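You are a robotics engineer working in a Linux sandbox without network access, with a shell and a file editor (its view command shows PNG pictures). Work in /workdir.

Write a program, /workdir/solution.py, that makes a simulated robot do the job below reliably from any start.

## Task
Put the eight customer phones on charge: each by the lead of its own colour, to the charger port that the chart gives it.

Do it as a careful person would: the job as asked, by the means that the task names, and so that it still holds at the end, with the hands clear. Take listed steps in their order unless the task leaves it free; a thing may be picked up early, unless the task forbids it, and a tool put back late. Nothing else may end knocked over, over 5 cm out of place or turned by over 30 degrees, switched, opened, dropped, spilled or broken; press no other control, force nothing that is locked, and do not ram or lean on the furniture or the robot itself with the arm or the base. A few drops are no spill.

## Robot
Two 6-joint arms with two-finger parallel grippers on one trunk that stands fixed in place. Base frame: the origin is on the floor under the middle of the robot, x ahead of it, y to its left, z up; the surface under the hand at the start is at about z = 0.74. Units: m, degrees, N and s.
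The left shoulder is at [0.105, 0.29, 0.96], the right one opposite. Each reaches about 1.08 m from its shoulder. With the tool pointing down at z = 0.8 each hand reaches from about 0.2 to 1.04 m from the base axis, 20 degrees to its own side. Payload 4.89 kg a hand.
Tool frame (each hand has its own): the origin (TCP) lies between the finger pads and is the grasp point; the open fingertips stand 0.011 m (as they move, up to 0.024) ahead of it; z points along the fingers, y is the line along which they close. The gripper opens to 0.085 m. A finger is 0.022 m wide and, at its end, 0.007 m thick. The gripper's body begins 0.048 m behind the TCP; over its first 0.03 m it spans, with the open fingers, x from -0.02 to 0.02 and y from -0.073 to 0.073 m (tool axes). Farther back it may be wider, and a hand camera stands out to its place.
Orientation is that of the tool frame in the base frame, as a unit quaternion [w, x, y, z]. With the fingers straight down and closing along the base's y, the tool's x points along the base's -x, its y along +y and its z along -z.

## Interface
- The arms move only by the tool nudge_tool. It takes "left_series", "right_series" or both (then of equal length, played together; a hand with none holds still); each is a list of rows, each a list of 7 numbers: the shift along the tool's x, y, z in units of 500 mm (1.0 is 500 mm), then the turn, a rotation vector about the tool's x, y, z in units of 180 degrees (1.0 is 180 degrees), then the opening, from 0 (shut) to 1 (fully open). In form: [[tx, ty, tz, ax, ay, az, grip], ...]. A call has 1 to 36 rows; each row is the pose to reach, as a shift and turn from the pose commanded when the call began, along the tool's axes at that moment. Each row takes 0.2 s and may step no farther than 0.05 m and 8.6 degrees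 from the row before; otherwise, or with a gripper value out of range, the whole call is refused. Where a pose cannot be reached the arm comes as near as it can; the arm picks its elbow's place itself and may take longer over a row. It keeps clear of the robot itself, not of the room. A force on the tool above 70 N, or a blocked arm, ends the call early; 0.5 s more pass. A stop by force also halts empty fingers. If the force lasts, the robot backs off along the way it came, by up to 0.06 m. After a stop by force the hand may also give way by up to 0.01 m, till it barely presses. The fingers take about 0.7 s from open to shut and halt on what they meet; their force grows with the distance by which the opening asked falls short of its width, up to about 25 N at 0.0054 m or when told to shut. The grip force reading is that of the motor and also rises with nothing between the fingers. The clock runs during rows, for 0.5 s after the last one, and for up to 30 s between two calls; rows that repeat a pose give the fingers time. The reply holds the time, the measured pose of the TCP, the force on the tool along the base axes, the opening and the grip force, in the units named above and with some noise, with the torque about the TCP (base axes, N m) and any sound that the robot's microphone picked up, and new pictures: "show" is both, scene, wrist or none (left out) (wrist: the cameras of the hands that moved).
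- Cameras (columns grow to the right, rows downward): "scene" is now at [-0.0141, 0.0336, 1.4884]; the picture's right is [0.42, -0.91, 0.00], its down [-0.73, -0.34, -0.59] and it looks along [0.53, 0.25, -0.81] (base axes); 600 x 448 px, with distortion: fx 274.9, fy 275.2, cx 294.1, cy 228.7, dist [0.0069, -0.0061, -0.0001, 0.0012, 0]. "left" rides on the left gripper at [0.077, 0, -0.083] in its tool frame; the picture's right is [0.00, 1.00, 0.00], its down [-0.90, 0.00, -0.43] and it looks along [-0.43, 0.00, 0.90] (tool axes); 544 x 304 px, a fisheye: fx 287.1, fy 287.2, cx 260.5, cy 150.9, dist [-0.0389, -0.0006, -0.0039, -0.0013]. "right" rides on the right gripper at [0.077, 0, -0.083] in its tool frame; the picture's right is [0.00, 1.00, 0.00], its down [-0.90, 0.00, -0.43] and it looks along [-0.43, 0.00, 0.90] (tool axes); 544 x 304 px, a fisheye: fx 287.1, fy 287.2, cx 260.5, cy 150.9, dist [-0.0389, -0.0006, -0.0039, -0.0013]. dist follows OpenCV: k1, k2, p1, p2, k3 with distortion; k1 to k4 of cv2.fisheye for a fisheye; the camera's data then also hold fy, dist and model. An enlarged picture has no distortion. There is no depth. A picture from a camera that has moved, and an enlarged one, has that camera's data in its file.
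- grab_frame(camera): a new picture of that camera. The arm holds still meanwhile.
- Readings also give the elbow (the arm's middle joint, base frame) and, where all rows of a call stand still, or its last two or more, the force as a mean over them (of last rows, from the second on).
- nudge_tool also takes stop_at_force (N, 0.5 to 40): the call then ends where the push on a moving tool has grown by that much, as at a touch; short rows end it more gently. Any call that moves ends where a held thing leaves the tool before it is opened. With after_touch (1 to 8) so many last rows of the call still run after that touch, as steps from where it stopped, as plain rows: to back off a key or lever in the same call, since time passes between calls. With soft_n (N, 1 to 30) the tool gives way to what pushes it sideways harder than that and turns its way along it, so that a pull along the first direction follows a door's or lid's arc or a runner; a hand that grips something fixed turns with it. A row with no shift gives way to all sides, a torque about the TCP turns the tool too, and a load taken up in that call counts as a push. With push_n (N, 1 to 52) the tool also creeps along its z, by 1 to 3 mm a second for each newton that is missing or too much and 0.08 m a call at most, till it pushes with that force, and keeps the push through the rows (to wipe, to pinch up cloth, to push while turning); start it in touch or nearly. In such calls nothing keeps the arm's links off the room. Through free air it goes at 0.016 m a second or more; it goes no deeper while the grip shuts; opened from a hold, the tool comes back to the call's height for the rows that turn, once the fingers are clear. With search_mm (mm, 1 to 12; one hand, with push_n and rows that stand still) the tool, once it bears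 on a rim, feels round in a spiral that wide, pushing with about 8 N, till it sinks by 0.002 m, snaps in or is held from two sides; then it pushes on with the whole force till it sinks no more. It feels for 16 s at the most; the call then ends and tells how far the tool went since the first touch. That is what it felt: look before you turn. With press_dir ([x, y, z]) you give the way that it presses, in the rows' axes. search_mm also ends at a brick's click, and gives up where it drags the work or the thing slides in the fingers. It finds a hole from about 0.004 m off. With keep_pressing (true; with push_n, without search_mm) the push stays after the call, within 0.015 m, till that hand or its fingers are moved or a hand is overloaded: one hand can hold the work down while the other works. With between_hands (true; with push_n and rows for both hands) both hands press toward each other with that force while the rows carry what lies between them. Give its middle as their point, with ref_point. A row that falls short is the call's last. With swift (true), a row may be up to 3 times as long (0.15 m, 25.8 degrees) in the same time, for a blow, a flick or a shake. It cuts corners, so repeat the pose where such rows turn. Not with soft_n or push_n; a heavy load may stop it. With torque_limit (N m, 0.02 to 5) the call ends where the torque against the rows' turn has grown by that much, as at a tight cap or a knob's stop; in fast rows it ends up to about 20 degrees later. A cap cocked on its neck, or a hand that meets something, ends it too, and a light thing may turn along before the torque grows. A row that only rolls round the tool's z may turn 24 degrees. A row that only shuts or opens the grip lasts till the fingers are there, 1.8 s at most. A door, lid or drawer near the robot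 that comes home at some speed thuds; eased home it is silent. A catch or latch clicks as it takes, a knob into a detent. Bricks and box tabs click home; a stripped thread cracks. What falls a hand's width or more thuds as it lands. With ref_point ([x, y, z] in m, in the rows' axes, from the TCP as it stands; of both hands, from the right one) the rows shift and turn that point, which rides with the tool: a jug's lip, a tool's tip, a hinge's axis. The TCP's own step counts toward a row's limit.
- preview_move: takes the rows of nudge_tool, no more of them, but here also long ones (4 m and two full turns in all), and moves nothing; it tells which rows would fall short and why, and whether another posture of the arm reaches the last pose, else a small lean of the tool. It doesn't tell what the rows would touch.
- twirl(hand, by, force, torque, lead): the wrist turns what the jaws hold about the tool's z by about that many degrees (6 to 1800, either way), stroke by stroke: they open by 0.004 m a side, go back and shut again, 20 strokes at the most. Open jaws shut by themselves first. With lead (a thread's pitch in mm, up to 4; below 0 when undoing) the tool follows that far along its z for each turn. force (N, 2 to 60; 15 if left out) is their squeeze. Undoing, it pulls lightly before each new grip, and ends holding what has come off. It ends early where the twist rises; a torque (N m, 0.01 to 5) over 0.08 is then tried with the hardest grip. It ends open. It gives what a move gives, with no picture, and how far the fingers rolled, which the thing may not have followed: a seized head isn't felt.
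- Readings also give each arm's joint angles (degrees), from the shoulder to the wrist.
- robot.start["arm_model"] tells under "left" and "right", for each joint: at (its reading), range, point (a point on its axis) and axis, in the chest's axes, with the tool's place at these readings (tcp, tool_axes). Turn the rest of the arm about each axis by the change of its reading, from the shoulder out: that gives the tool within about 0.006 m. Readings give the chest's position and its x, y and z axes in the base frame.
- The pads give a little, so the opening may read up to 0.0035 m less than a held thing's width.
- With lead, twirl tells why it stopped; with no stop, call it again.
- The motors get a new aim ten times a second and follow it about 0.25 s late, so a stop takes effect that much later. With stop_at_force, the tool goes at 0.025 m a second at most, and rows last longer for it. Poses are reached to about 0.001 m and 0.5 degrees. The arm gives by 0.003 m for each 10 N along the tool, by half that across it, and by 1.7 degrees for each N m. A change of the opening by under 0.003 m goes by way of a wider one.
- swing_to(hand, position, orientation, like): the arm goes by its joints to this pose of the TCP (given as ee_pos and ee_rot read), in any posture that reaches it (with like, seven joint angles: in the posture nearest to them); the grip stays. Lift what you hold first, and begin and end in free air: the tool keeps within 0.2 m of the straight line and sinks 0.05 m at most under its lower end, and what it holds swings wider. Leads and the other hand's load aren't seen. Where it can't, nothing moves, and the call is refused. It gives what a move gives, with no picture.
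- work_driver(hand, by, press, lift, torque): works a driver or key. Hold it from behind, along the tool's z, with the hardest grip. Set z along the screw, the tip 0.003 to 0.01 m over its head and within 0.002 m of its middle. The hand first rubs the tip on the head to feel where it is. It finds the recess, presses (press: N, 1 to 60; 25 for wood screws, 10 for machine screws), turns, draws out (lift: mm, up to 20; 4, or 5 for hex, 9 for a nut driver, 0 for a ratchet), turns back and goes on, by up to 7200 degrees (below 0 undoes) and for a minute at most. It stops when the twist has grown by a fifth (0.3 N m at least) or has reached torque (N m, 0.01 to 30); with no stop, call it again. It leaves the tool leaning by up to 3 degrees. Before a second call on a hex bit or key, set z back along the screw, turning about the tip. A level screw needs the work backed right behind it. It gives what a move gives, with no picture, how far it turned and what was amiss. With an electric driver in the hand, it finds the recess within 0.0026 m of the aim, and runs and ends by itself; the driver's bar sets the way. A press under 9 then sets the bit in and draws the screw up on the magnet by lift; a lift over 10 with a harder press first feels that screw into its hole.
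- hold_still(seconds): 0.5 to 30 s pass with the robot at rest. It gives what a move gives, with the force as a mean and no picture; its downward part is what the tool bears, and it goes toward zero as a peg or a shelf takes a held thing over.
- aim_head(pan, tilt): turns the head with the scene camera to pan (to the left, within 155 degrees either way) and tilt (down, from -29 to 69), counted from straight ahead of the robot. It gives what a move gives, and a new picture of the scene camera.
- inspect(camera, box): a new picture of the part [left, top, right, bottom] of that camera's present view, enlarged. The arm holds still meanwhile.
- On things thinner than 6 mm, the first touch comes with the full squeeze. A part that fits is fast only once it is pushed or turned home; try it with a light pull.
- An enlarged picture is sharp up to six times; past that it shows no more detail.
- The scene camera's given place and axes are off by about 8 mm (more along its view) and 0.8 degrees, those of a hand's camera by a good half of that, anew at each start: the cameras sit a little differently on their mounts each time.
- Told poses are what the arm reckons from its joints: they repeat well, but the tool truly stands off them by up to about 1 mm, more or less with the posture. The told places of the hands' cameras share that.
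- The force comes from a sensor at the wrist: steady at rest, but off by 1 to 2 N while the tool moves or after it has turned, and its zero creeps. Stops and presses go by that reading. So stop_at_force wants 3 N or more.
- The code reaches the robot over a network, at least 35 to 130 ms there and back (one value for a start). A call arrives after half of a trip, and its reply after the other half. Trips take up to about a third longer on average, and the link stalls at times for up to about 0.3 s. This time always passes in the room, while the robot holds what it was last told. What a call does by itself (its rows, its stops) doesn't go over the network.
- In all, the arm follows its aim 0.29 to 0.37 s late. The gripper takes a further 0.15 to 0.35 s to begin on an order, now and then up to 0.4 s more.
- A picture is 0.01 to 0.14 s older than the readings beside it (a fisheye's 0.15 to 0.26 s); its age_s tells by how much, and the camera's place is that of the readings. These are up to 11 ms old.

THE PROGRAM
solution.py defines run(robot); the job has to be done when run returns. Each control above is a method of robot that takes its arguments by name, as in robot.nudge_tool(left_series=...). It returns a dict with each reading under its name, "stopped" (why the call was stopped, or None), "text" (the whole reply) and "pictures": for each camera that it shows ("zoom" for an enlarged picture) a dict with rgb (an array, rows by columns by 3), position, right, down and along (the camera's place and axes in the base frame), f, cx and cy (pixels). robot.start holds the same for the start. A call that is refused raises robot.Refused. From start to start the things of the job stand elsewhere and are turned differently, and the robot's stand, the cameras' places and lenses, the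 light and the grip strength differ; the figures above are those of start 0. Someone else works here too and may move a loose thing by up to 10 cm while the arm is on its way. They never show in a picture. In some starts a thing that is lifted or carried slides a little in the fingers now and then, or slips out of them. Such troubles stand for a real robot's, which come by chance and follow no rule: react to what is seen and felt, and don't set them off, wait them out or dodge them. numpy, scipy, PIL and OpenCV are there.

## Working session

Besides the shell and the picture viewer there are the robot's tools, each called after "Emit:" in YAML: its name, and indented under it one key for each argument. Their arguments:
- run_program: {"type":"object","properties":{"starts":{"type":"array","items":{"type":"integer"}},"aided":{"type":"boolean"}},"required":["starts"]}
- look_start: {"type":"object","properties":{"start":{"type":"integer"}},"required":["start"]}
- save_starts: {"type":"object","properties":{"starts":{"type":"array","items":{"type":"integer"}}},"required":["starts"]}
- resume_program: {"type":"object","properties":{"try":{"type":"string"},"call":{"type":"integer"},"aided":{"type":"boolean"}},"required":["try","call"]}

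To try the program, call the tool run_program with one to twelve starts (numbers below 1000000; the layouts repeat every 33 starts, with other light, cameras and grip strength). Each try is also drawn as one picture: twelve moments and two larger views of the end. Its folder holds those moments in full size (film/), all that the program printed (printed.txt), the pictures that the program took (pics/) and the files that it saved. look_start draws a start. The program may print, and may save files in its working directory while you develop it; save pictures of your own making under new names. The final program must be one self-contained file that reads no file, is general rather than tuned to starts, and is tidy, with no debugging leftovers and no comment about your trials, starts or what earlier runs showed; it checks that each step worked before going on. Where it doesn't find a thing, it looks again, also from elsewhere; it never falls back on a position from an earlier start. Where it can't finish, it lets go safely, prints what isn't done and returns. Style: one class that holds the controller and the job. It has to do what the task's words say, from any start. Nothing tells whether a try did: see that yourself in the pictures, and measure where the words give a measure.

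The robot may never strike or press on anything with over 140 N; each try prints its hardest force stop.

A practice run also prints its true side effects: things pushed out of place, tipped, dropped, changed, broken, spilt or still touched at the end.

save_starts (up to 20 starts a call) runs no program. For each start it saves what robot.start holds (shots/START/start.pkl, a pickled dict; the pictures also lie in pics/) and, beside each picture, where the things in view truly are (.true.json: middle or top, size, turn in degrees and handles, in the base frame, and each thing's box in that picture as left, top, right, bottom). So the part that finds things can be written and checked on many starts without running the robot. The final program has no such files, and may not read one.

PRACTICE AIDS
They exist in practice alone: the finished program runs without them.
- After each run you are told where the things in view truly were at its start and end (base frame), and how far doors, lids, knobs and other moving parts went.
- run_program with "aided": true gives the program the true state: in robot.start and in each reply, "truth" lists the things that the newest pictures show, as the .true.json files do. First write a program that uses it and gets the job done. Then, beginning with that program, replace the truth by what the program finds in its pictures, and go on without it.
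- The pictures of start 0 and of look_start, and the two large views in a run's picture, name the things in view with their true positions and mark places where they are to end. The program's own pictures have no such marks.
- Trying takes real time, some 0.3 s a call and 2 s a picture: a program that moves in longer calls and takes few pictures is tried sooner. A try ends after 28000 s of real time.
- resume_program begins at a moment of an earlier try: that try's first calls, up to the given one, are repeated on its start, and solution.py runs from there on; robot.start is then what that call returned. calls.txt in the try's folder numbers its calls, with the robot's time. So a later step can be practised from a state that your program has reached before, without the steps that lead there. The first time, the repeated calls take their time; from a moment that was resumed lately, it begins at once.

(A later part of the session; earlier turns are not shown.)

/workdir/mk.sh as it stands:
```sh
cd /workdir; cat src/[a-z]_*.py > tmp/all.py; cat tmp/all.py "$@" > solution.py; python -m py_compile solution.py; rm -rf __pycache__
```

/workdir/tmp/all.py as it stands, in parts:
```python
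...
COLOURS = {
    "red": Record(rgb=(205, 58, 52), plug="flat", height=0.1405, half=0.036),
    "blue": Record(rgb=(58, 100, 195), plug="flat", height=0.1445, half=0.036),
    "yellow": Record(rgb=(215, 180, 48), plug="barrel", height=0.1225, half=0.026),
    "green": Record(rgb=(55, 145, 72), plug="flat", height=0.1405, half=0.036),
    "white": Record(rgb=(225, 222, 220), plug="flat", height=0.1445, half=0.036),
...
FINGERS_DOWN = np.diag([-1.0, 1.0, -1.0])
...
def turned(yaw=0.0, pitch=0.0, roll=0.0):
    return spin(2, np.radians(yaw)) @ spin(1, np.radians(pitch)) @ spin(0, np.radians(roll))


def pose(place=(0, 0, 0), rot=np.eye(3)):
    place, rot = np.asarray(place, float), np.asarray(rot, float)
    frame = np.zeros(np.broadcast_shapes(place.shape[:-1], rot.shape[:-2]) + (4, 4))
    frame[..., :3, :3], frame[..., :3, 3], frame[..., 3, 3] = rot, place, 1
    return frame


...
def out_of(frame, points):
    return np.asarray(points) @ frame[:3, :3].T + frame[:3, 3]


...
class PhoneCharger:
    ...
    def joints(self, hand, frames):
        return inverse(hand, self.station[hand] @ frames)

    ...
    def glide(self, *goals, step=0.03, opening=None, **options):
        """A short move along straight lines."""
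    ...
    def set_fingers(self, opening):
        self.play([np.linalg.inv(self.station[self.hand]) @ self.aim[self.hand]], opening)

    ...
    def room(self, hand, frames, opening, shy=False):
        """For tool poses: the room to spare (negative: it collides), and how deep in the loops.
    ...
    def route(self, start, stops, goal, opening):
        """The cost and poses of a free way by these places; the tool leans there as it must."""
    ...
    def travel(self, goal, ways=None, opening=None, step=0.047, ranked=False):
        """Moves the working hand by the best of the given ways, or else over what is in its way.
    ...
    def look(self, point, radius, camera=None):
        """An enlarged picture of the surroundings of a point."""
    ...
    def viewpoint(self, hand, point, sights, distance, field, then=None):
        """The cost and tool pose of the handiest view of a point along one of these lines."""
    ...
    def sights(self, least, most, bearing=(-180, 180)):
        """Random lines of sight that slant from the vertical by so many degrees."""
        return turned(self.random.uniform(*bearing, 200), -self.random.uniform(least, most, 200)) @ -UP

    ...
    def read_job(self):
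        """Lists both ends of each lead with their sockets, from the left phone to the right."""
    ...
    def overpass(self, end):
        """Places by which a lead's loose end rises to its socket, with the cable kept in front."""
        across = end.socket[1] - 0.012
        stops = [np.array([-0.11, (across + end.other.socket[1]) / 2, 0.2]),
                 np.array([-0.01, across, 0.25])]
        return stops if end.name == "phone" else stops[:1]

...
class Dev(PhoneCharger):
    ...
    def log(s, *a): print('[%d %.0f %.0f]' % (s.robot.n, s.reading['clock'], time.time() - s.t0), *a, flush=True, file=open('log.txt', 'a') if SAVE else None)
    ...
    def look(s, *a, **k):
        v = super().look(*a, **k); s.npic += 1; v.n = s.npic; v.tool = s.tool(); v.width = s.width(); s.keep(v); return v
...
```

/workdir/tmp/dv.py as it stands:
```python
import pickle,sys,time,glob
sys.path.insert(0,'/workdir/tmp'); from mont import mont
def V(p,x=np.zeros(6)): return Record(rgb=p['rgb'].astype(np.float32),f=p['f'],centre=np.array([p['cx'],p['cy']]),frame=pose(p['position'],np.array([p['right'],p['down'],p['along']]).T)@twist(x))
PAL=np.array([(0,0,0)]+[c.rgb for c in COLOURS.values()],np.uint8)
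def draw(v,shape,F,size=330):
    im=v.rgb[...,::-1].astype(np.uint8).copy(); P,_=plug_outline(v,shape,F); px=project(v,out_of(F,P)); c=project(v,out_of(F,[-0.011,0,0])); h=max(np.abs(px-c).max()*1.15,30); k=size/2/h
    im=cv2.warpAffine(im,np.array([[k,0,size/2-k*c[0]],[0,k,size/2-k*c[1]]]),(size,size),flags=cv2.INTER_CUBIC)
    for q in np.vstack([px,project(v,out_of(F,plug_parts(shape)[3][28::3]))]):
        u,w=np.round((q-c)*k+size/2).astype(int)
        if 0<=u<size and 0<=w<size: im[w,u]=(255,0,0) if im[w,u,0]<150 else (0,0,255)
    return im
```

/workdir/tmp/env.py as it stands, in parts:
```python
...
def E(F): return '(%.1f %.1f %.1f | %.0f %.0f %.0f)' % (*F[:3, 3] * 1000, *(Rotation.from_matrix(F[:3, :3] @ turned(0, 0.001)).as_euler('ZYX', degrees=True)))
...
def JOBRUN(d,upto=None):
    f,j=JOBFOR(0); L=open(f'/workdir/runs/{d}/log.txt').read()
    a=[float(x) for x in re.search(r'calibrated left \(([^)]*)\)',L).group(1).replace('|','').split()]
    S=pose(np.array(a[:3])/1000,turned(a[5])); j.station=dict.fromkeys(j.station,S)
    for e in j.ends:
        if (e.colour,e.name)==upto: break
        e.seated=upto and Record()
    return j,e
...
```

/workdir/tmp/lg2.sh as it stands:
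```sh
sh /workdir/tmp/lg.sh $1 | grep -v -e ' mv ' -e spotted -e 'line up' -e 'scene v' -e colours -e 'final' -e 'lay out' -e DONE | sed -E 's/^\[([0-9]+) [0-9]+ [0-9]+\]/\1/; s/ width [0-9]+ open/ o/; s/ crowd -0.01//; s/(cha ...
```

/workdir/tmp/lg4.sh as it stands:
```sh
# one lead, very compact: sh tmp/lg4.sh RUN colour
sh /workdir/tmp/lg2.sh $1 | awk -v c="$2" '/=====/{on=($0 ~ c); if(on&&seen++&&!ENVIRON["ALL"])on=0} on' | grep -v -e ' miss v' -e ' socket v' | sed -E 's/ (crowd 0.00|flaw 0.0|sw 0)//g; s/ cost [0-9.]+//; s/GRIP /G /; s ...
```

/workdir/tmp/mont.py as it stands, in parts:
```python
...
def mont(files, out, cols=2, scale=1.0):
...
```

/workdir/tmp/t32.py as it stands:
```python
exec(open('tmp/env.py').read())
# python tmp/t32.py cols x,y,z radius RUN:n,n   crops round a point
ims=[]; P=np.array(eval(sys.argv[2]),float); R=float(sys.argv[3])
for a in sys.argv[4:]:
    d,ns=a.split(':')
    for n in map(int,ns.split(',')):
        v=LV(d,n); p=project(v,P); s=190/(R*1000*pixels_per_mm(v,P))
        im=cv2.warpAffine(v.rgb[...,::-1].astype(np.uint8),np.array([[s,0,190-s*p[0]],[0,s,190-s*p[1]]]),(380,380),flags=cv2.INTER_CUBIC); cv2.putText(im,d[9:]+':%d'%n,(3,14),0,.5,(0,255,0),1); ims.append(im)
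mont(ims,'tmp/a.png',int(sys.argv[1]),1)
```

View /workdir/tmp/a.png

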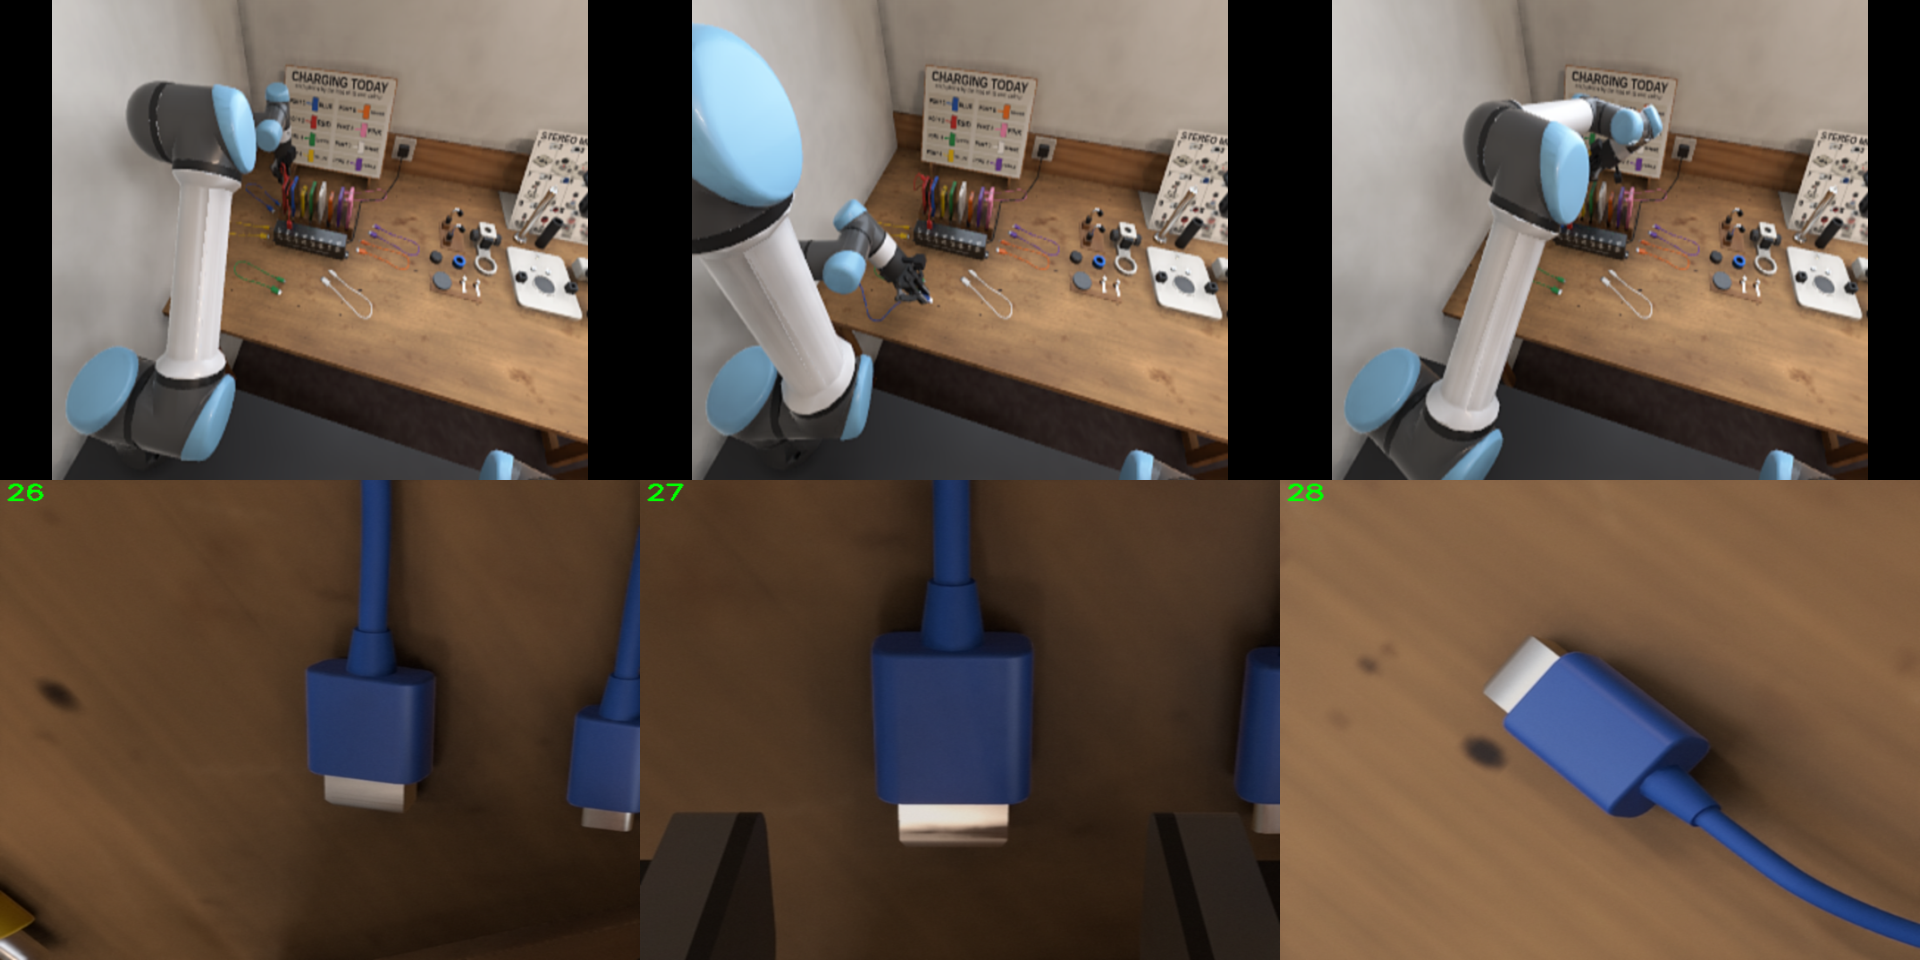

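```bash
cd /workdir && python - <<'E'
import cv2,numpy as np
exec(open('/workdir/tmp/env.py').read())
ims=[cv2.imread('/workdir/runs/018_start233/film/'+n)[90:220,225:355] for n in ('04_150s.png','05_189s.png')]
mont([cv2.resize(i,(560,560),interpolation=cv2.INTER_CUBIC) for i in ims],'/workdir/tmp/a.png',2,1)
j,e=JOBRUN('018_start233',('blue','charger')); j.hand='left'
A=pose([.1712,.0541,.2662],turned(132,-32,-2))@pose(rot=FINGERS_DOWN); B=pose([.2178,.1656,.0793],turned(-106,3,4))@pose(rot=FINGERS_DOWN)
print(np.degrees(j.joints('left',np.array([A,B]))).round())
ways = [[]] + [[np.append(frame[:2, 3], height) for frame in (A, B) if frame[2, 3] < height] for height in (0.12, 0.3, 0.42)]
for w in ways:
    c,legs=j.route(A,w,B,.041); print(len(w),c)
    if legs and not w:
        L=np.vstack(legs); r,t=j.room('left',L,.041)
        for F,a,b in list(zip(L,r,t))[::12]: print('  ',E(F@pose(rot=FINGERS_DOWN)),(out_of(F,[.083,0,-.094])*1000).round(),round(a*1000),round(b*1000))
E
sed -n 79p runs/018_start233/calls.txt | cut -c1-300
```

```text
[[   9.   64.   10.   49.  111.  145.]
 [  -6.   48.   72.  124.   91. -112.]]
0 268.1952559365891
   (171.5 54.8 265.0 | 130 -32 -1) [248. -38. 301.] 73 0
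   (175.0 63.1 251.1 | 110 -28 9) [230. -41. 294.] 82 0
   (178.4 71.4 237.2 | 92 -22 16) [208. -38. 290.] 69 0
   (181.9 79.7 223.2 | 75 -14 20) [186. -27. 288.] 58 0
   (185.4 88.0 209.3 | 59 -7 20) [165.  -9. 286.] 50 0
   (188.9 96.3 195.4 | 43 -1 19) [148.  17. 283.] 44 0
   (192.3 104.7 181.5 | 26 4 16) [135.  48. 278.] 36 0
   (195.8 113.0 167.5 | 8 7 12) [129.  84. 269.] 38 0
   (199.3 121.3 153.6 | -10 8 8) [129. 120. 258.] 37 2
   (202.7 129.6 139.7 | -28 8 5) [138. 156. 244.] 27 16
   (206.2 137.9 125.7 | -46 6 2) [153. 187. 228.] 18 0
   (209.7 146.2 111.8 | -64 5 2) [174. 213. 212.] 7 0
   (213.2 154.5 97.9 | -82 3 2) [199. 231. 196.] 7 0
   (216.6 162.8 83.9 | -100 3 3) [225. 241. 182.] 26 0
1 188.1400969326496
2 168.0
2 177.0
79 150.4 s nudge_tool
```

View /workdir/tmp/a.png

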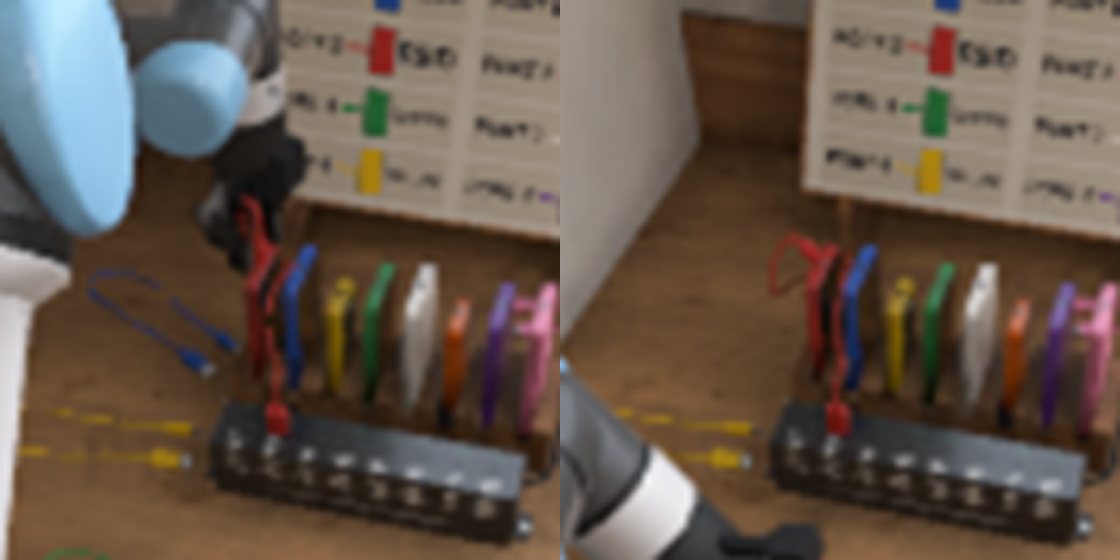

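```bash
cd /workdir && cat > tmp/ends.sh <<'E'
# sh tmp/ends.sh 018 : crops of the final scene views
cd /workdir; A=""
for d in runs/$1_*; do n=$(grep "final scene" $d/log.txt | sed 's/.* v//'); A="$A $(basename $d):$n"; done
sed 's/190/230/g; s/380/460/g' tmp/t32.py > tmp/t32b.py; python tmp/t32b.py 4 .05,0,.11 .165 $A
E
sh tmp/ends.sh 018
```

```text
(no output)
```

View /workdir/tmp/a.png

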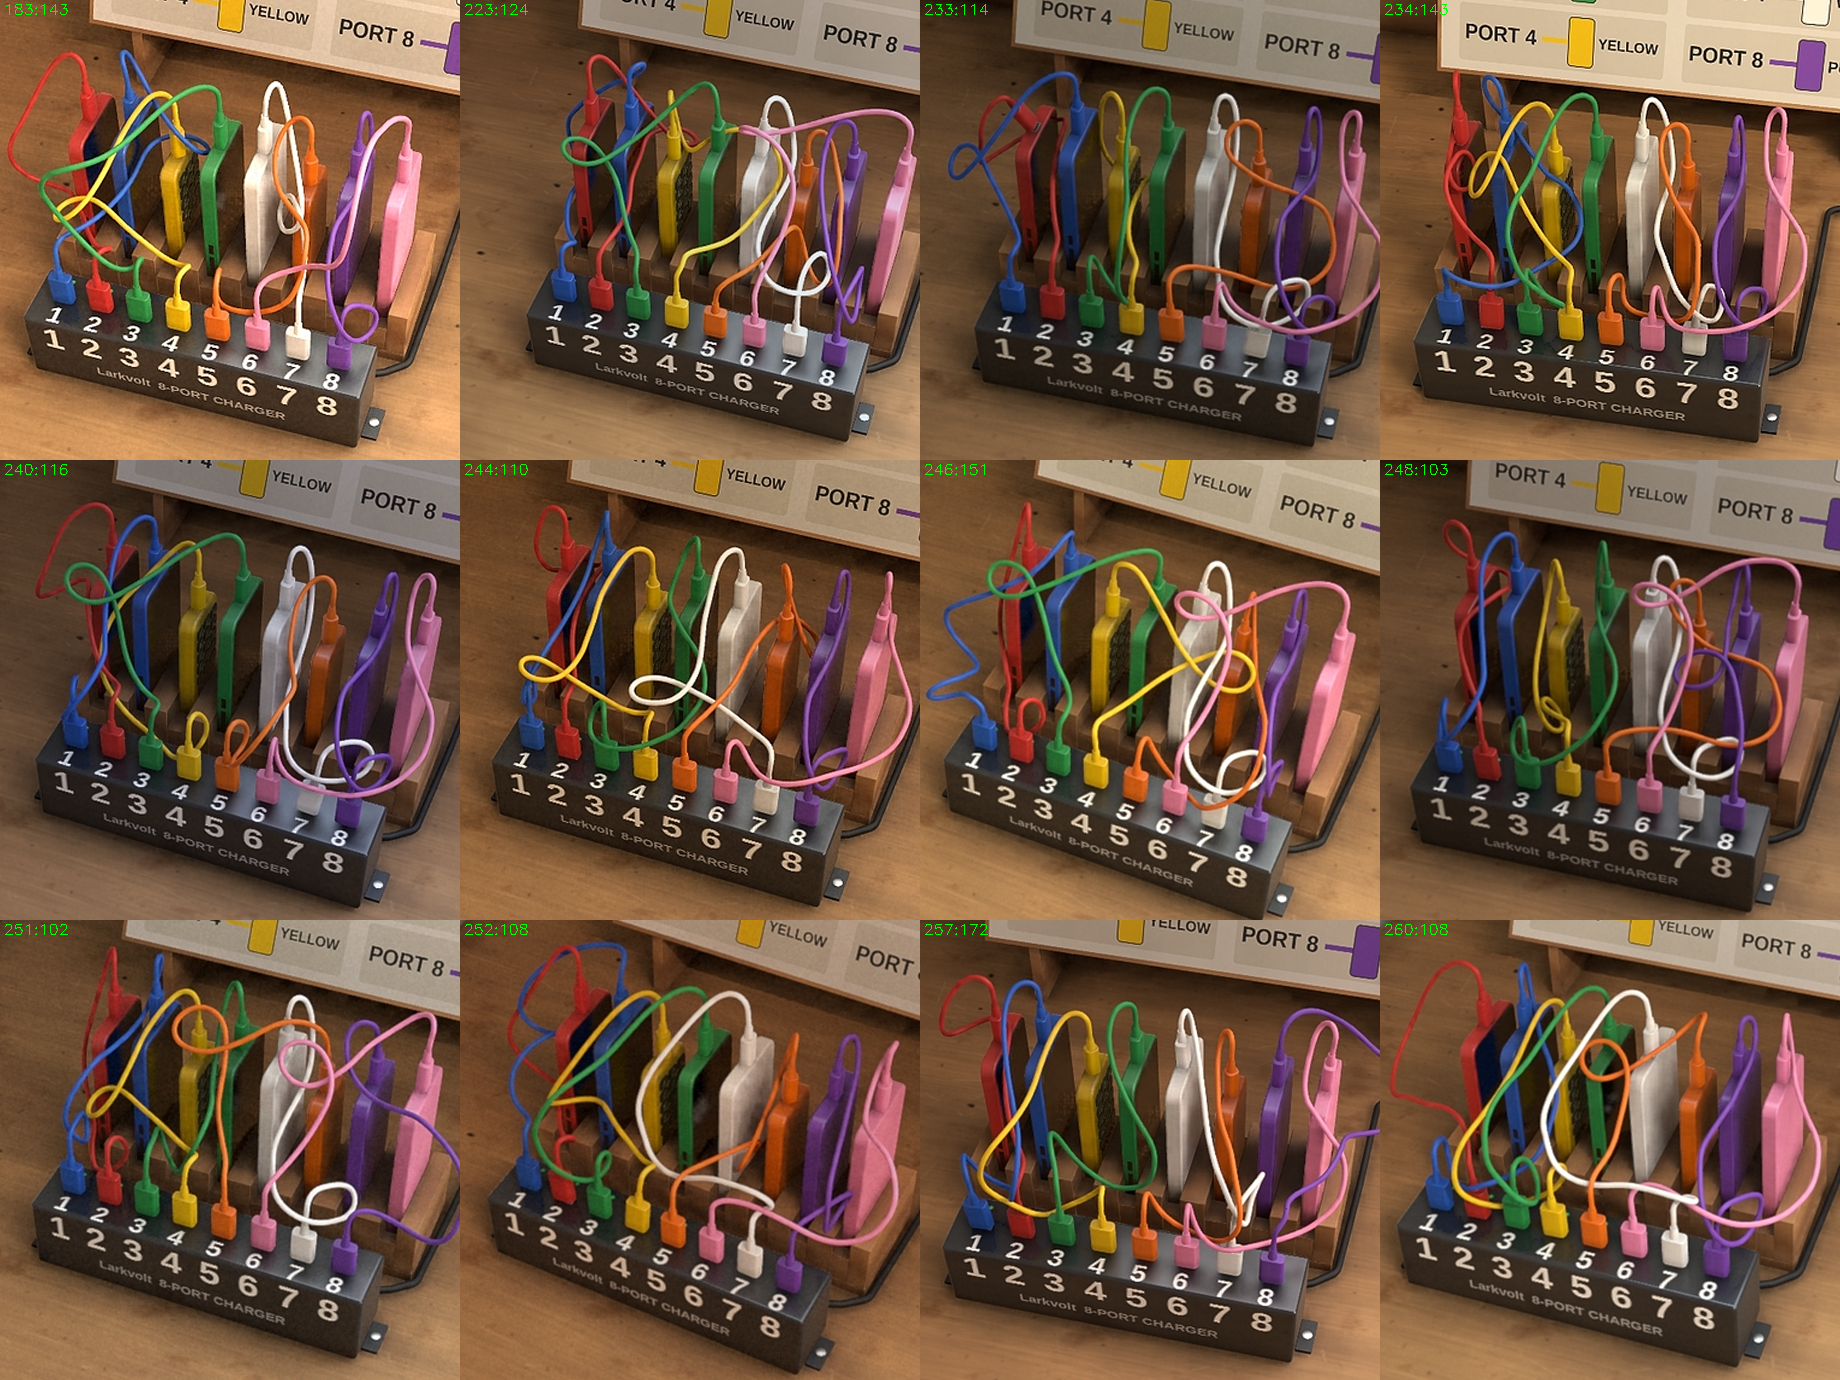

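```bash
cd /workdir && grep -n "calibrated" runs/018_start233/log.txt; cat > tmp/resume.py <<'E'
def P6(t): a=[float(x) for x in t.replace('|','').split()]; return pose(np.array(a[:3])/1000,Rotation.from_rotvec(np.radians(a[3:])).as_matrix())
def TP(t): a=[float(x) for x in t.replace('|','').split()]; return pose(np.array(a[:3])/1000,turned(*a[3:]))@pose(rot=FINGERS_DOWN)
def restore(job, cal):
    for h, s, m in cal: job.station[h], job.mount[h] = P6(s), P6(m)
    job.station['scene'] = job.station['left']; job.calibrated = ['right', 'left']; job.hand = 'left'
    answers = [list(COLOURS), 'blue red green yellow orange pink white purple'.split()]
    job.read_colours = lambda *a: answers.pop(); job.read_job()
E
cat > tmp/cal.sh <<'E'
# prints CAL line for a run
python - "$1" <<'P'
import re,sys
print('CAL =',re.findall(r'calibrated (\w+) \(([^)]*)\) \(([^)]*)\)',open('/workdir/runs/%s/log.txt'%sys.argv[1]).read()))
P
E
sh tmp/cal.sh 018_start233 > tmp/x3.py; cat >> tmp/x3.py <<'E'
def main(job):
    restore(job, CAL); job.opening['left'] = 0.0
    point = np.array([0.1, 0.09, 0.19])
    job.hand = 'right'
    cost, frame = job.viewpoint('right', point, job.sights(68, 76, (55, 65)), 0.42, (0.1, 0.2))
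    job.travel(frame); job.hand = 'left'
    def shot(): job.log('shot v%d' % job.look(point, 0.17, 'right').n)
    plain = job.play
    def slow(frames, opening=None, **o):
        for k in range(0, len(frames), 5): plain(frames[k:k + 5], opening, **o); shot()
    job.play = slow
    red = job.ends[1]; job.ends[0].seated = True
    job.travel(TP('132.1 97.1 218.1 | 136 -42 -1'), [job.overpass(red)], step=0.035)
    job.play = plain
    job.glide(TP('124.9 106.3 176.7 | 141 -43 0'), step=0.015)
    job.glide(TP('124.6 107 160.4 | 141 -43 0'), step=0.0016, stop_at_force=18); shot()
    red.seated = True
    job.set_fingers(0.0175); job.glide(TP('145.7 87.5 197.6 | 141 -43 -1'), step=0.02); shot()
    job.glide(TP('171.2 54.1 266.2 | 132 -32 -2')); shot()
    job.play = slow
    job.travel(TP('217.8 165.6 79.3 | -106 3 4'), opening=0.041)
    job.travel(TP('121.9 199.6 74.5 | -120 0 0'), opening=0.031)
E
sh mk.sh tmp/resume.py tmp/x3.py
```

```text
15:[14 22 34] calibrated right (627.6 203.5 739.8 | 0.0 0.0 0.2) (-1.7 -0.8 4.1 | -0.2 0.3 -0.2)
27:[25 41 58] calibrated left (628.4 203.8 740.8 | 0.0 0.0 0.2) (1.9 4.8 -6.9 | -0.1 0.2 -0.2)
```

Emit:
resume_program:
  try: "018_start233"
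  call: 70

```text
start 233: the program ran to its end; ended at 132 s after 2 calls; force stops 0; side effects: wj red lead b is still touched; picture: runs/019_start233/film.png
truly, at the start (base frame, m): red lead middle [0.862, 0.517, 0.744]; red charger plug middle [0.856, 0.417, 0.745], turned 7.0 degrees; red phone plug middle [0.894, 0.422, 0.744], turned 33.0 degrees; blue lead middle [0.813, 0.479, 0.742]; blue charger plug middle [0.747, 0.402, 0.744], turned -30.0 degrees; blue phone plug middle [0.78, 0.384, 0.744], turned 74.0 degrees; yellow lead middle [0.632, 0.483, 0.742]; yellow charger plug middle [0.622, 0.382, 0.744], turned 6.0 degrees; yellow phone plug middle [0.66, 0.384, 0.745], turned -37.0 degrees; green lead middle [0.479, 0.368, 0.742]; green charger plug middle [0.444, 0.273, 0.744], turned -9.0 degrees; green phone plug middle [0.482, 0.267, 0.744], turned 84.0 degrees; white lead middle [0.483, 0.023, 0.742]; white charger plug middle [0.512, 0.12, 0.744], turned -28.0 degrees; white phone plug middle [0.546, 0.102, 0.744], turned 54.0 degrees; orange lead middle [0.658, -0.081, 0.742]
truly, at the end (base frame, m): red lead middle [0.592, 0.319, 0.817]; red charger plug middle [0.628, 0.279, 0.813], turned -90.0 degrees; red phone plug middle [0.505, 0.25, 0.851], turned -12.0 degrees; blue lead middle [0.813, 0.479, 0.742]; blue charger plug middle [0.747, 0.402, 0.744], turned -30.0 degrees; blue phone plug middle [0.78, 0.384, 0.744], turned 63.0 degrees; yellow lead middle [0.632, 0.483, 0.742]; yellow charger plug middle [0.622, 0.382, 0.744], turned 6.0 degrees; yellow phone plug middle [0.66, 0.384, 0.745], turned -37.0 degrees; green lead middle [0.479, 0.367, 0.742]; green charger plug middle [0.445, 0.272, 0.744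], turned -10.0 degrees; green phone plug middle [0.482, 0.267, 0.744], turned 92.0 degrees; white lead middle [0.483, 0.023, 0.742]; white charger plug middle [0.512, 0.12, 0.744], turned -28.0 degrees; white phone plug middle [0.546, 0.102, 0.744], turned 54.0 degrees; orange lead middle [0.658, -0.081, 0.742]
END seated 1 pics 0 real 11 CRASH
```

```bash
cd /workdir && tail -8 runs/019_start233/log.txt | cut -c1-200
```

```text
  File "solution.py", line 1812, in look
    v = super().look(*a, **k); s.npic += 1; v.n = s.npic; v.tool = s.tool(); v.width = s.width(); s.keep(v); return v
  File "solution.py", line 1052, in look
    lens, station = self.lenses[camera], self.station[camera]
                    ~~~~~~~~~~~^^^^^^^^
KeyError: 'right'

[2 132 11] END seated 1 pics 0 real 11 CRASH
```

```bash
cd /workdir && cat >> tmp/resume.py <<'E'
    for c in ('left', 'right', 'scene'): job.lenses[c] = job.robot.grab_frame(camera=c)['pictures'][c]
E
sh mk.sh tmp/resume.py tmp/x3.py
```

```text
(no output)
```

Emit:
resume_program:
  try: "018_start233"
  call: 70

```text
start 233: the program ran to its end; ended at 166 s after 40 calls; force stops 0; side effects: wj red lead is still touched; picture: runs/020_start233/film.png
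truly, at the start (base frame, m): red lead middle [0.862, 0.517, 0.744]; red charger plug middle [0.856, 0.417, 0.745], turned 7.0 degrees; red phone plug middle [0.894, 0.422, 0.744], turned 33.0 degrees; blue lead middle [0.813, 0.479, 0.742]; blue charger plug middle [0.747, 0.402, 0.744], turned -30.0 degrees; blue phone plug middle [0.78, 0.384, 0.744], turned 74.0 degrees; yellow lead middle [0.632, 0.483, 0.742]; yellow charger plug middle [0.622, 0.382, 0.744], turned 6.0 degrees; yellow phone plug middle [0.66, 0.384, 0.745], turned -37.0 degrees; green lead middle [0.479, 0.368, 0.742]; green charger plug middle [0.444, 0.273, 0.744], turned -9.0 degrees; green phone plug middle [0.482, 0.267, 0.744], turned 84.0 degrees; white lead middle [0.483, 0.023, 0.742]; white charger plug middle [0.512, 0.12, 0.744], turned -28.0 degrees; white phone plug middle [0.546, 0.102, 0.744], turned 54.0 degrees; orange lead middle [0.658, -0.081, 0.742]
truly, at the end (base frame, m): red lead middle [0.712, 0.321, 0.882]; red charger plug middle [0.628, 0.279, 0.813], turned -90.0 degrees; red phone plug middle [0.731, 0.327, 0.894], turned 93.0 degrees; blue lead middle [0.813, 0.479, 0.742]; blue charger plug middle [0.747, 0.402, 0.744], turned -30.0 degrees; blue phone plug middle [0.78, 0.384, 0.744], turned 63.0 degrees; yellow lead middle [0.632, 0.483, 0.742]; yellow charger plug middle [0.622, 0.382, 0.744], turned 6.0 degrees; yellow phone plug middle [0.66, 0.384, 0.745], turned -37.0 degrees; green lead middle [0.479, 0.367, 0.742]; green charger plug middle [0.445, 0.272, 0.744], turned -10.0 degrees; green phone plug middle [0.482, 0.267, 0.744], turned 92.0 degrees; white lead middle [0.483, 0.023, 0.742]; white charger plug middle [0.512, 0.12, 0.744],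 turned -28.0 degrees; white phone plug middle [0.546, 0.102, 0.744], turned 54.0 degrees; orange lead middle [0.658, -0.081, 0.742]
END seated 2 pics 17 real 84
```

```bash
cd /workdir && python tmp/t32.py 5 .1,.09,.19 .15 020_start233:2,3,4,5,6,7,8,9,10,12,13,14,15,16,17
```

```text
(no output)
```

View /workdir/tmp/a.png

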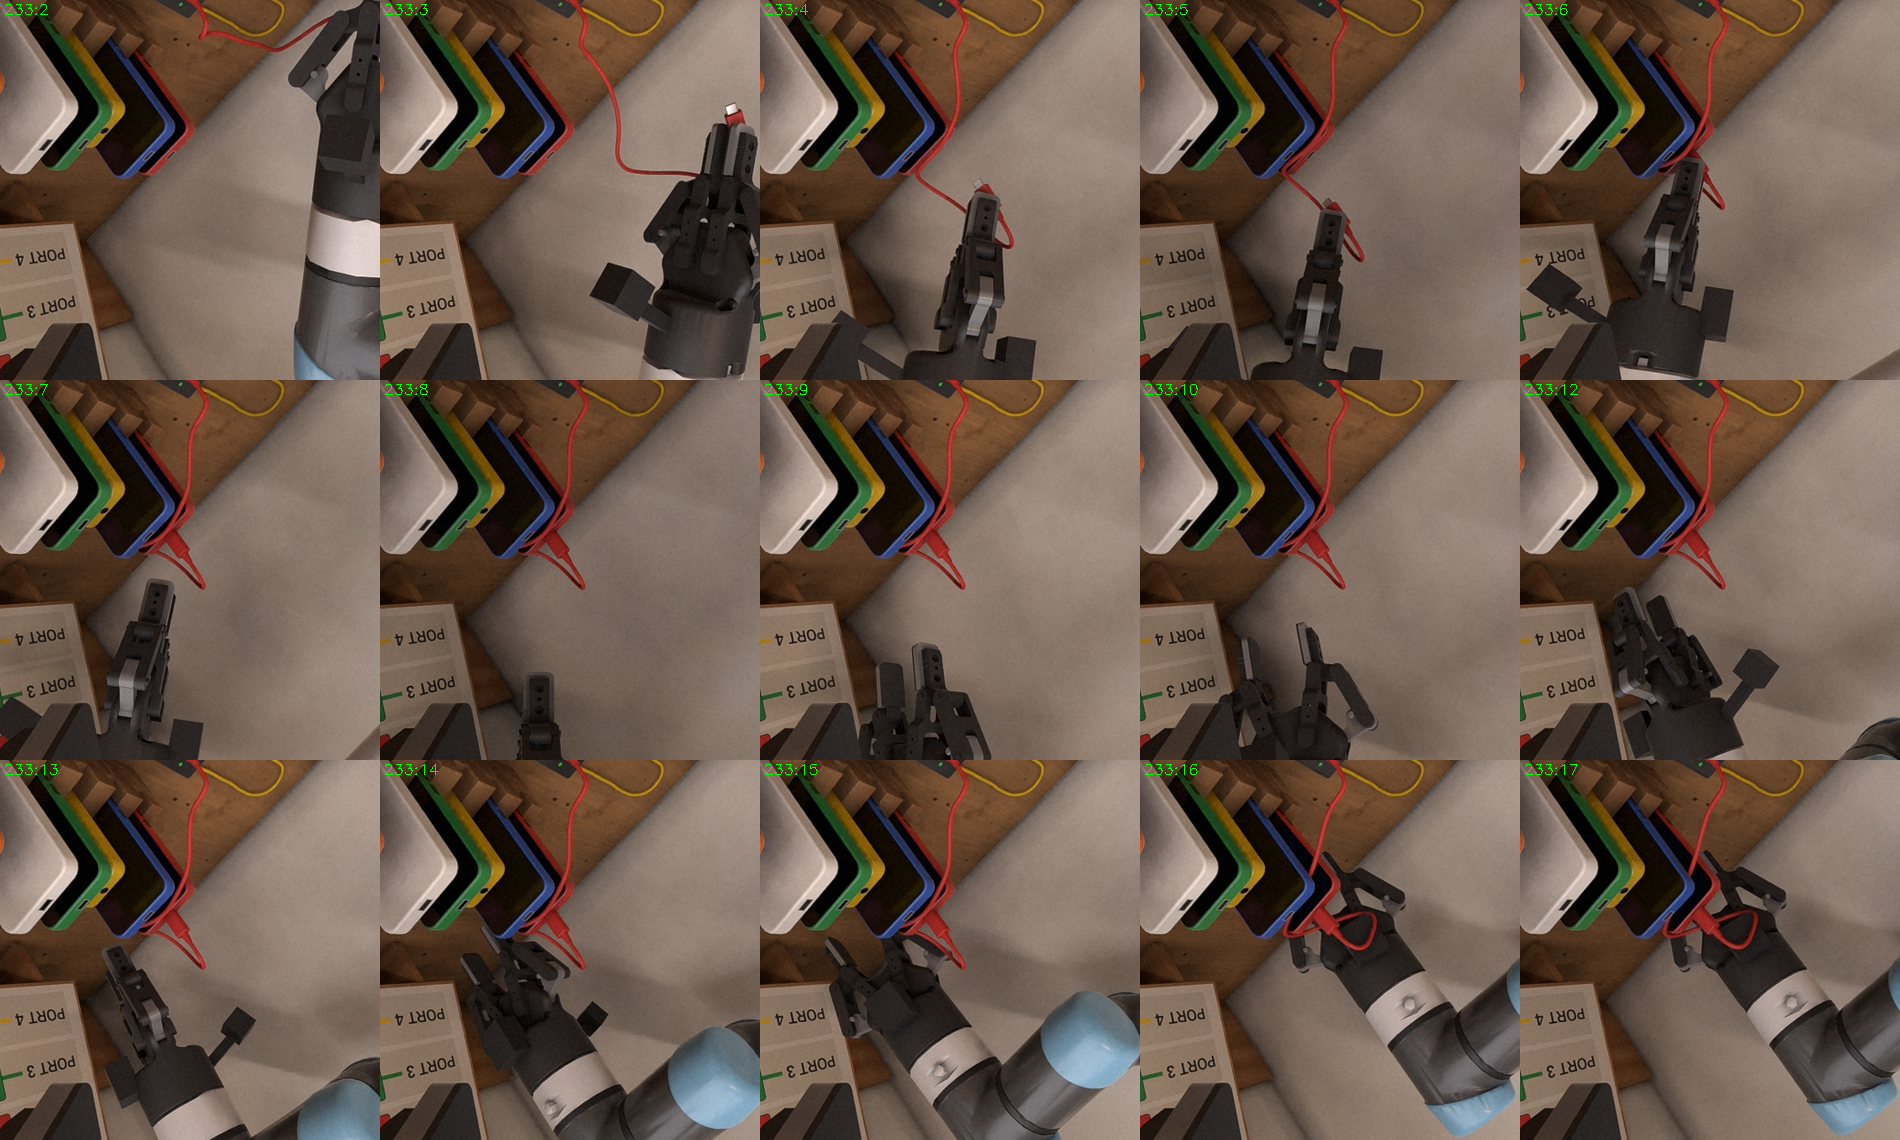

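```bash
cd /workdir && sh tmp/lg4.sh 018_start257 pink | head -12| cut -c1-250; grep -n "pop" runs/018_start257/log.txt | cut -c1-200; echo; sh tmp/lg4.sh 018_start234 blue | cut -c1-250; echo; sh tmp/lg4.sh 018_start183 pink | cut -c1-250
```

```text
395 ===== pink
400 m99 (182 -184 3.2 | 98 0 -3) .94 ; G d1 s50 x1 flaw 1.4 k-3
406 TROUBLE a plug was heard to come out
412 CHECK pops 1
428 seen 1.00 .99 1.00 .98 1.00 1.00 1.00 1.00 1.00 .95 1.00 .93 .00 .00 1.00 1.00 v112
432 m114 (-227 -104 5.4 | -105 15 24) .93
434 m115 (-227 -104 5.4 | -105 15 24) .94 ; G d0 s79 x1 flaw .2 k36
447 m117 (-228 -176 16 | -71 -24 -105) .00 ; G None ; sv [-.23 -.21] 118
453 m120 (-234 -175 6.1 | -94 8 45) .90
455 m121 (-234 -175 6.5 | -94 8 45) .87 ; G d0 s85 x1 k45
468 m123 (-151 -172 6.5 | -70 11 40) .94
470 m124 (-151 -172 6.4 | -70 11 40) .95 ; G d0 s85 x1 k40
496:[397 816 1348]   mv l 19 (94.5 -243.3 67.9 | -89 44 -9) err [ 0.9 -1.   1.2] F [2.5 3.7 3.6] w 41.1 heard: pop, pop
513:[412 854 1404] CHECK pops 1
620:[518 1038 1768] CHECK pops 0
744:[606 1218 2032] CHECK pops 0

79 ===== blue
83 m27 (98 235 7.3 | -164 -5 -0) .95
85 m28 (98 235 6.3 | -164 -5 1) .88 ; G d0 s125 x1 k1
98 m30 (-189 64 6.7 | 119 0 28) .97
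100 m31 (-189 64 6.4 | 119 0 28) .97 ; G d0 s85 x1 flaw 2.1 k28
113 m33 (-214 47 6.9 | 126 0 44) .96
115 m34 (-214 47 6.6 | 126 -0 44) .96 ; G d0 s85 x1 flaw .4 k44
128 m36 (-217 49 7.2 | 133 0 45) .95
130 m37 (-218 49 7.0 | 134 0 45) .94 ; G d0 s85 x1 flaw .1 k45
143 m39 (-177 50 7.0 | 107 2 45) .96
145 m40 (-177 50 6.6 | 107 1 45) .96 ; G d0 s85 x1 k45
158 m42 (-156 10 8.9 | 114 0 86) .95 ; G d1 s42 x1 k86
162 TROUBLE no free way for the arm
172 m44 (-208 -28 8.5 | 159 0 109) .96
174 m45 (-208 -28 8.5 | 159 0 109) .96 ; G d1 s42 x1 flaw 2.0 k109
178 TROUBLE no free way for the arm
188 m47 (-194 66 7.8 | 148 0 121) .97
190 m48 (-194 66 7.6 | 148 0 121) .97 ; G d0 s85 x1 flaw 2.8 k130
203 m50 (-239 144 7.0 | 138 0 135) .96
205 m51 (-239 144 7.0 | 138 0 135) .95 ; G d1 s30 x1 k135
211 hv52 .91 ; T3(1.7) ; sv [-.19 .07] 53
223 m55 (-122 -57 5.9 | -102 0 70) .90 ; G d1 s42 x1 flaw 2.9 k70
229 hv56 .94 ; T2(-.1)

387 ===== pink
391 m96 (236 -166 6.9 | 48 1 167) .39 ; G None
395 m98 (238 -165 4.2 | 48 0 -180) .57
395 m98 (233 -166 9.8 | 54 -15 -171) .22
397 m99 (238 -165 4.2 | 48 0 -180) .69
397 m99 (235 -164 6.4 | 53 -2 -176) .23 ; G None ; sv [ .2 -.26] 100
403 m102 (238 -165 5.0 | 48 -0 1) .95 ; G None
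407 m104 (245 -184 4.1 | 61 0 1) .96 ; G d0 s65 x1 k1
414 RELEASE (-107 36 5.8 | 68 -0 0) ; sv [-.19 -.16] 105
422 m107 (-212 -73 5.6 | -6 6 86) .80
422 m107 (-213 -72 2.8 | -6 7 95) .50 ; G d0 s85 x1 k86
428 RELEASE (-127 202 9.1 | 65 0 86) ; sv [-.22 .01] 108 ; sv [-.25 .12] 109
438 m111 (-204 128 5.9 | 1 11 95) .83 ; G d0 s90 x-1 flaw .2 k95
444 RELEASE (-86 -103 8.2 | -55 0 95) ; sv [-.21 .07] 112
452 m114 (-219 -5.3 6.7 | -29 21 88) .61
452 m114 (-217 -5.9 5.9 | -28 19 77) .41 ; G d0 s85 x-1 k88
458 RELEASE (-120 -258 10 | -61 0 88) ; sv [-.22 -.07] 115
466 m117 (-220 -164 6.2 | -26 21 90) .58
466 m117 (-217 -165 5.4 | -24 18 79) .42
468 m118 (-220 -164 6.5 | -26 19 86) .66
468 m118 (-218 -165 2.6 | -25 23 95) .37 ; G d0 s85 x-1 k86
474 RELEASE (-96 -237 10 | -58 -0 86) ; sv [-.21 -.06] 119
482 m121 (-203 -1.6 4.2 | 64 -0 0) .93 ; G d1 s42 x1 flaw .4 k0
489 hv122 .95 ; T3(.1) ; sv [-.19 -.08] 123
501 m125 (-181 -101 5.4 | 139 -4 2) .96 ; G d1 s42 x1 k2
507 hv126 .92 ; T2(-.1)
513 CHECK pops 0
531 seen 1.00 1.00 1.00 .76 1.00 .88 1.00 1.00 1.00 1.00 1.00 1.00 1.00 .92 1.00 1.00 v142
533 END seated 16 pics 143 real 1683 lay:blph lay:puph lay:piph lay:piph lay:piph lay:piph lay:piph |983|
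```

```bash
cd /workdir && for c in blue yellow green purple; do sh tmp/lg4.sh 018_start246 $c | cut -c1-250; done; sh tmp/lg4.sh 018_start240 green | cut -c1-250;  sh tmp/lg4.sh 018_start244 white | cut -c1-250
```

```text
103 ===== blue
107 m32 (203 160 4.7 | -89 1 -2) .87 ; G d0 s85 x1 k-2
120 m34 (-92 -98 4.7 | -97 0 -16) .93
122 m35 (-92 -98 4.8 | -97 -0 -16) .93 ; G d0 s85 x1 flaw 2.3 k-16
134 m37 (-181 -165 4.4 | -125 0 -17) .94 ; G d1 s35 x1 flaw 3.0 k-11
141 hv38 .95 ; T3(.4) ; sv [-.19 .07] 39
153 m41 (-228 108 5.2 | -115 -4 -1) .89 ; G d1 s58 x-1 flaw .2 k-1
159 hv42 .88 ; F15(-20)
179 hv45 .58
179 TROUBLE its plug did not go into the socket
181 RELEASE (-134 -55 5.2 | -126 1 0) ; sv [-.13 -.04] 46
190 m48 (-119 1.6 2.8 | 118 26 -7) .86 ; G d1 s42 x1 k-7
193 TROUBLE the fingers did not close on it
193 RELEASE (-118 1.3 2.3 | 118 26 -7) ; sv [-.11 -.01] 49
201 m51 (-145 14 2.6 | 130 0 -0) .96 ; G d1 s35 x1 flaw 1.3 k-0
207 hv52 .86 ; T2(-.0)
213 ===== yellow
217 m55 (97 151 3.8 | -122 -0 1) .87 ; G None
221 m57 (129 196 6.0 | -119 -3 11) .00 ; G None ; sv [.08 .2] 58
227 m60 (16 221 8.4 | -143 -6 88) .90 ; G d0 s96 x1 k88
234 RELEASE (-135 19 8.6 | -88 0 88) ; sv [-.14 .23] 61
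242 m63 (-54 326 8.2 | 58 -4 -6) .84 ; G None ; GRIP cable left d0 s85 x1 k0 ; sv [-.17 .24] 64
259 m66 (-173 261 3.1 | 79 -0 1) .88 ; G d0 s90 x-1 flaw 1.6 k1
272 m68 (-146 184 3.2 | 71 4 0) .92 ; G d1 s42 x1 flaw .2 k0
279 hv69 .95 ; T3(.1) ; sv [-.19 -.02] 70
291 m72 (-196 -56 4.1 | 136 -2 37) .95 ; G d1 s42 x1 flaw 1.4 k37
296 TROUBLE the arm did not arrive (S1 the held thing left the tool)
296 RELEASE (-177 -73 43 | 136 -2 37) ; sv [-.16 -.09] 73
304 m75 (-183 -66 5.9 | 134 -5 27) .94 ; G d1 s35 x1 flaw .4 k27
310 hv76 .84 ; F13(-22)
329 hv79 .54
329 TROUBLE its plug did not go into the socket
331 RELEASE (-205 32 7.6 | 151 -0 27) ; sv [-.19 .03] 80
340 m82 (-122 1.5 5.0 | -142 18 9) .93 ; G d1 s58 x1 k9
346 hv83 .81 ; T2(-1.2)
352 ===== green
356 m86 (-75 174 3.6 | -80 -0 0) .95 ; G d0 s85 x1 flaw 1.0 k0
368 m88 (-161 -33 2.8 | -93 6 -0) .91 ; G d1 s42 x1 k-0
375 hv89 .75 ; T3(.9) ; sv [-.19 .01] 90
387 m92 (-121 -9.6 6.4 | -136 -0 62) .83
389 m93 (-121 -9.5 6.3 | -136 -0 63) .86 ; G d1 s58 x1 flaw 3.2 k50
394 TROUBLE the arm did not arrive (S8 the held thing left the tool)
394 RELEASE (-125 14 168 | -124 12 30) ; sv [-.11 .03] 94
402 m96 (-109 -7.0 5.4 | -131 -0 68) .92 ; G d0 s85 x1 flaw 4.1 k68
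408 RELEASE (-191 5.3 15 | 143 0 45) ; sv [-.18 .01] 97
416 m99 (-146 3.1 5.2 | -150 -0 44) .90
418 m100 (-146 3.1 5.1 | -150 -0 44) .89 ; G d1 s65 x1 flaw .6 k44
424 hv101 .95 ; F11(-19)
440 hv104 .94 ; T6(-.4)
520 ===== purple ; sv [-.08 -.24] 122
526 m124 (101 -208 3.5 | 51 1 -1) .82 ; G d1 s42 x1 flaw .9 k-1
533 hv125 .96 ; T3(-.2) ; sv [-.19 -.14] 126
545 m128 (-125 -155 7.4 | -163 0 89) .82 ; G d1 s65 x1 k89
551 hv129 .82 ; F11(-20)
567 hv132 .88 ; T6(-2.7)
182 ===== green
186 m49 (-172 169 3.5 | -100 1 -0) .89 ; G d0 s85 x1 flaw .7 k-0
199 m51 (-187 17 3.1 | -113 14 -0) .94 ; G d1 s42 x1 k-0
205 hv52 .94 ; T3(.2) ; sv [-.19 .01] 53
217 m55 (-126 42 4.5 | -155 32 -33) .90 ; G d1 s42 x1 k-36
223 hv56 .58 ; F11(-19)
239 hv59 .60
239 TROUBLE its plug did not go into the socket
241 RELEASE (-167 -80 19 | -128 -0 0) ; sv [-.15 -.07] 60
250 m62 (-112 -37 5.1 | -148 21 -26) .81 ; G d1 s58 x1 k-36
256 hv63 .88 ; T6(-.9)
226 ===== white
230 m58 (-74 -154 3.5 | 120 0 -1) .92
232 m59 (-74 -154 3.4 | 120 0 1) .93 ; G d0 s85 x1 flaw .5 k1
238 RELEASE (-244 73 4.8 | 128 0 -0) ; sv [-.11 -.09] 60
246 m62 (-95 -203 4.2 | -92 0 1) .90 ; G d1 s50 x1 flaw .2 k1
253 hv63 .98 ; T3(.2) ; sv [-.19 -.11] 64
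265 m66 (-203 -79 5.2 | -134 5 68) .88 ; G d1 s42 x1 flaw 2.6 k68
271 hv67 .88 ; F11(-20)
287 hv70 .81
287 TROUBLE it has shifted in the fingers
289 RELEASE (-202 -22 22 | 180 0 46) ; sv [-.19 -.03] 71
298 m73 (-163 -25 4.1 | 130 26 -7) .88
300 m74 (-163 -25 4.2 | 130 26 -7) .89 ; G d1 s42 x1 k-7
306 hv75 .94 ; T2(-.3)
```

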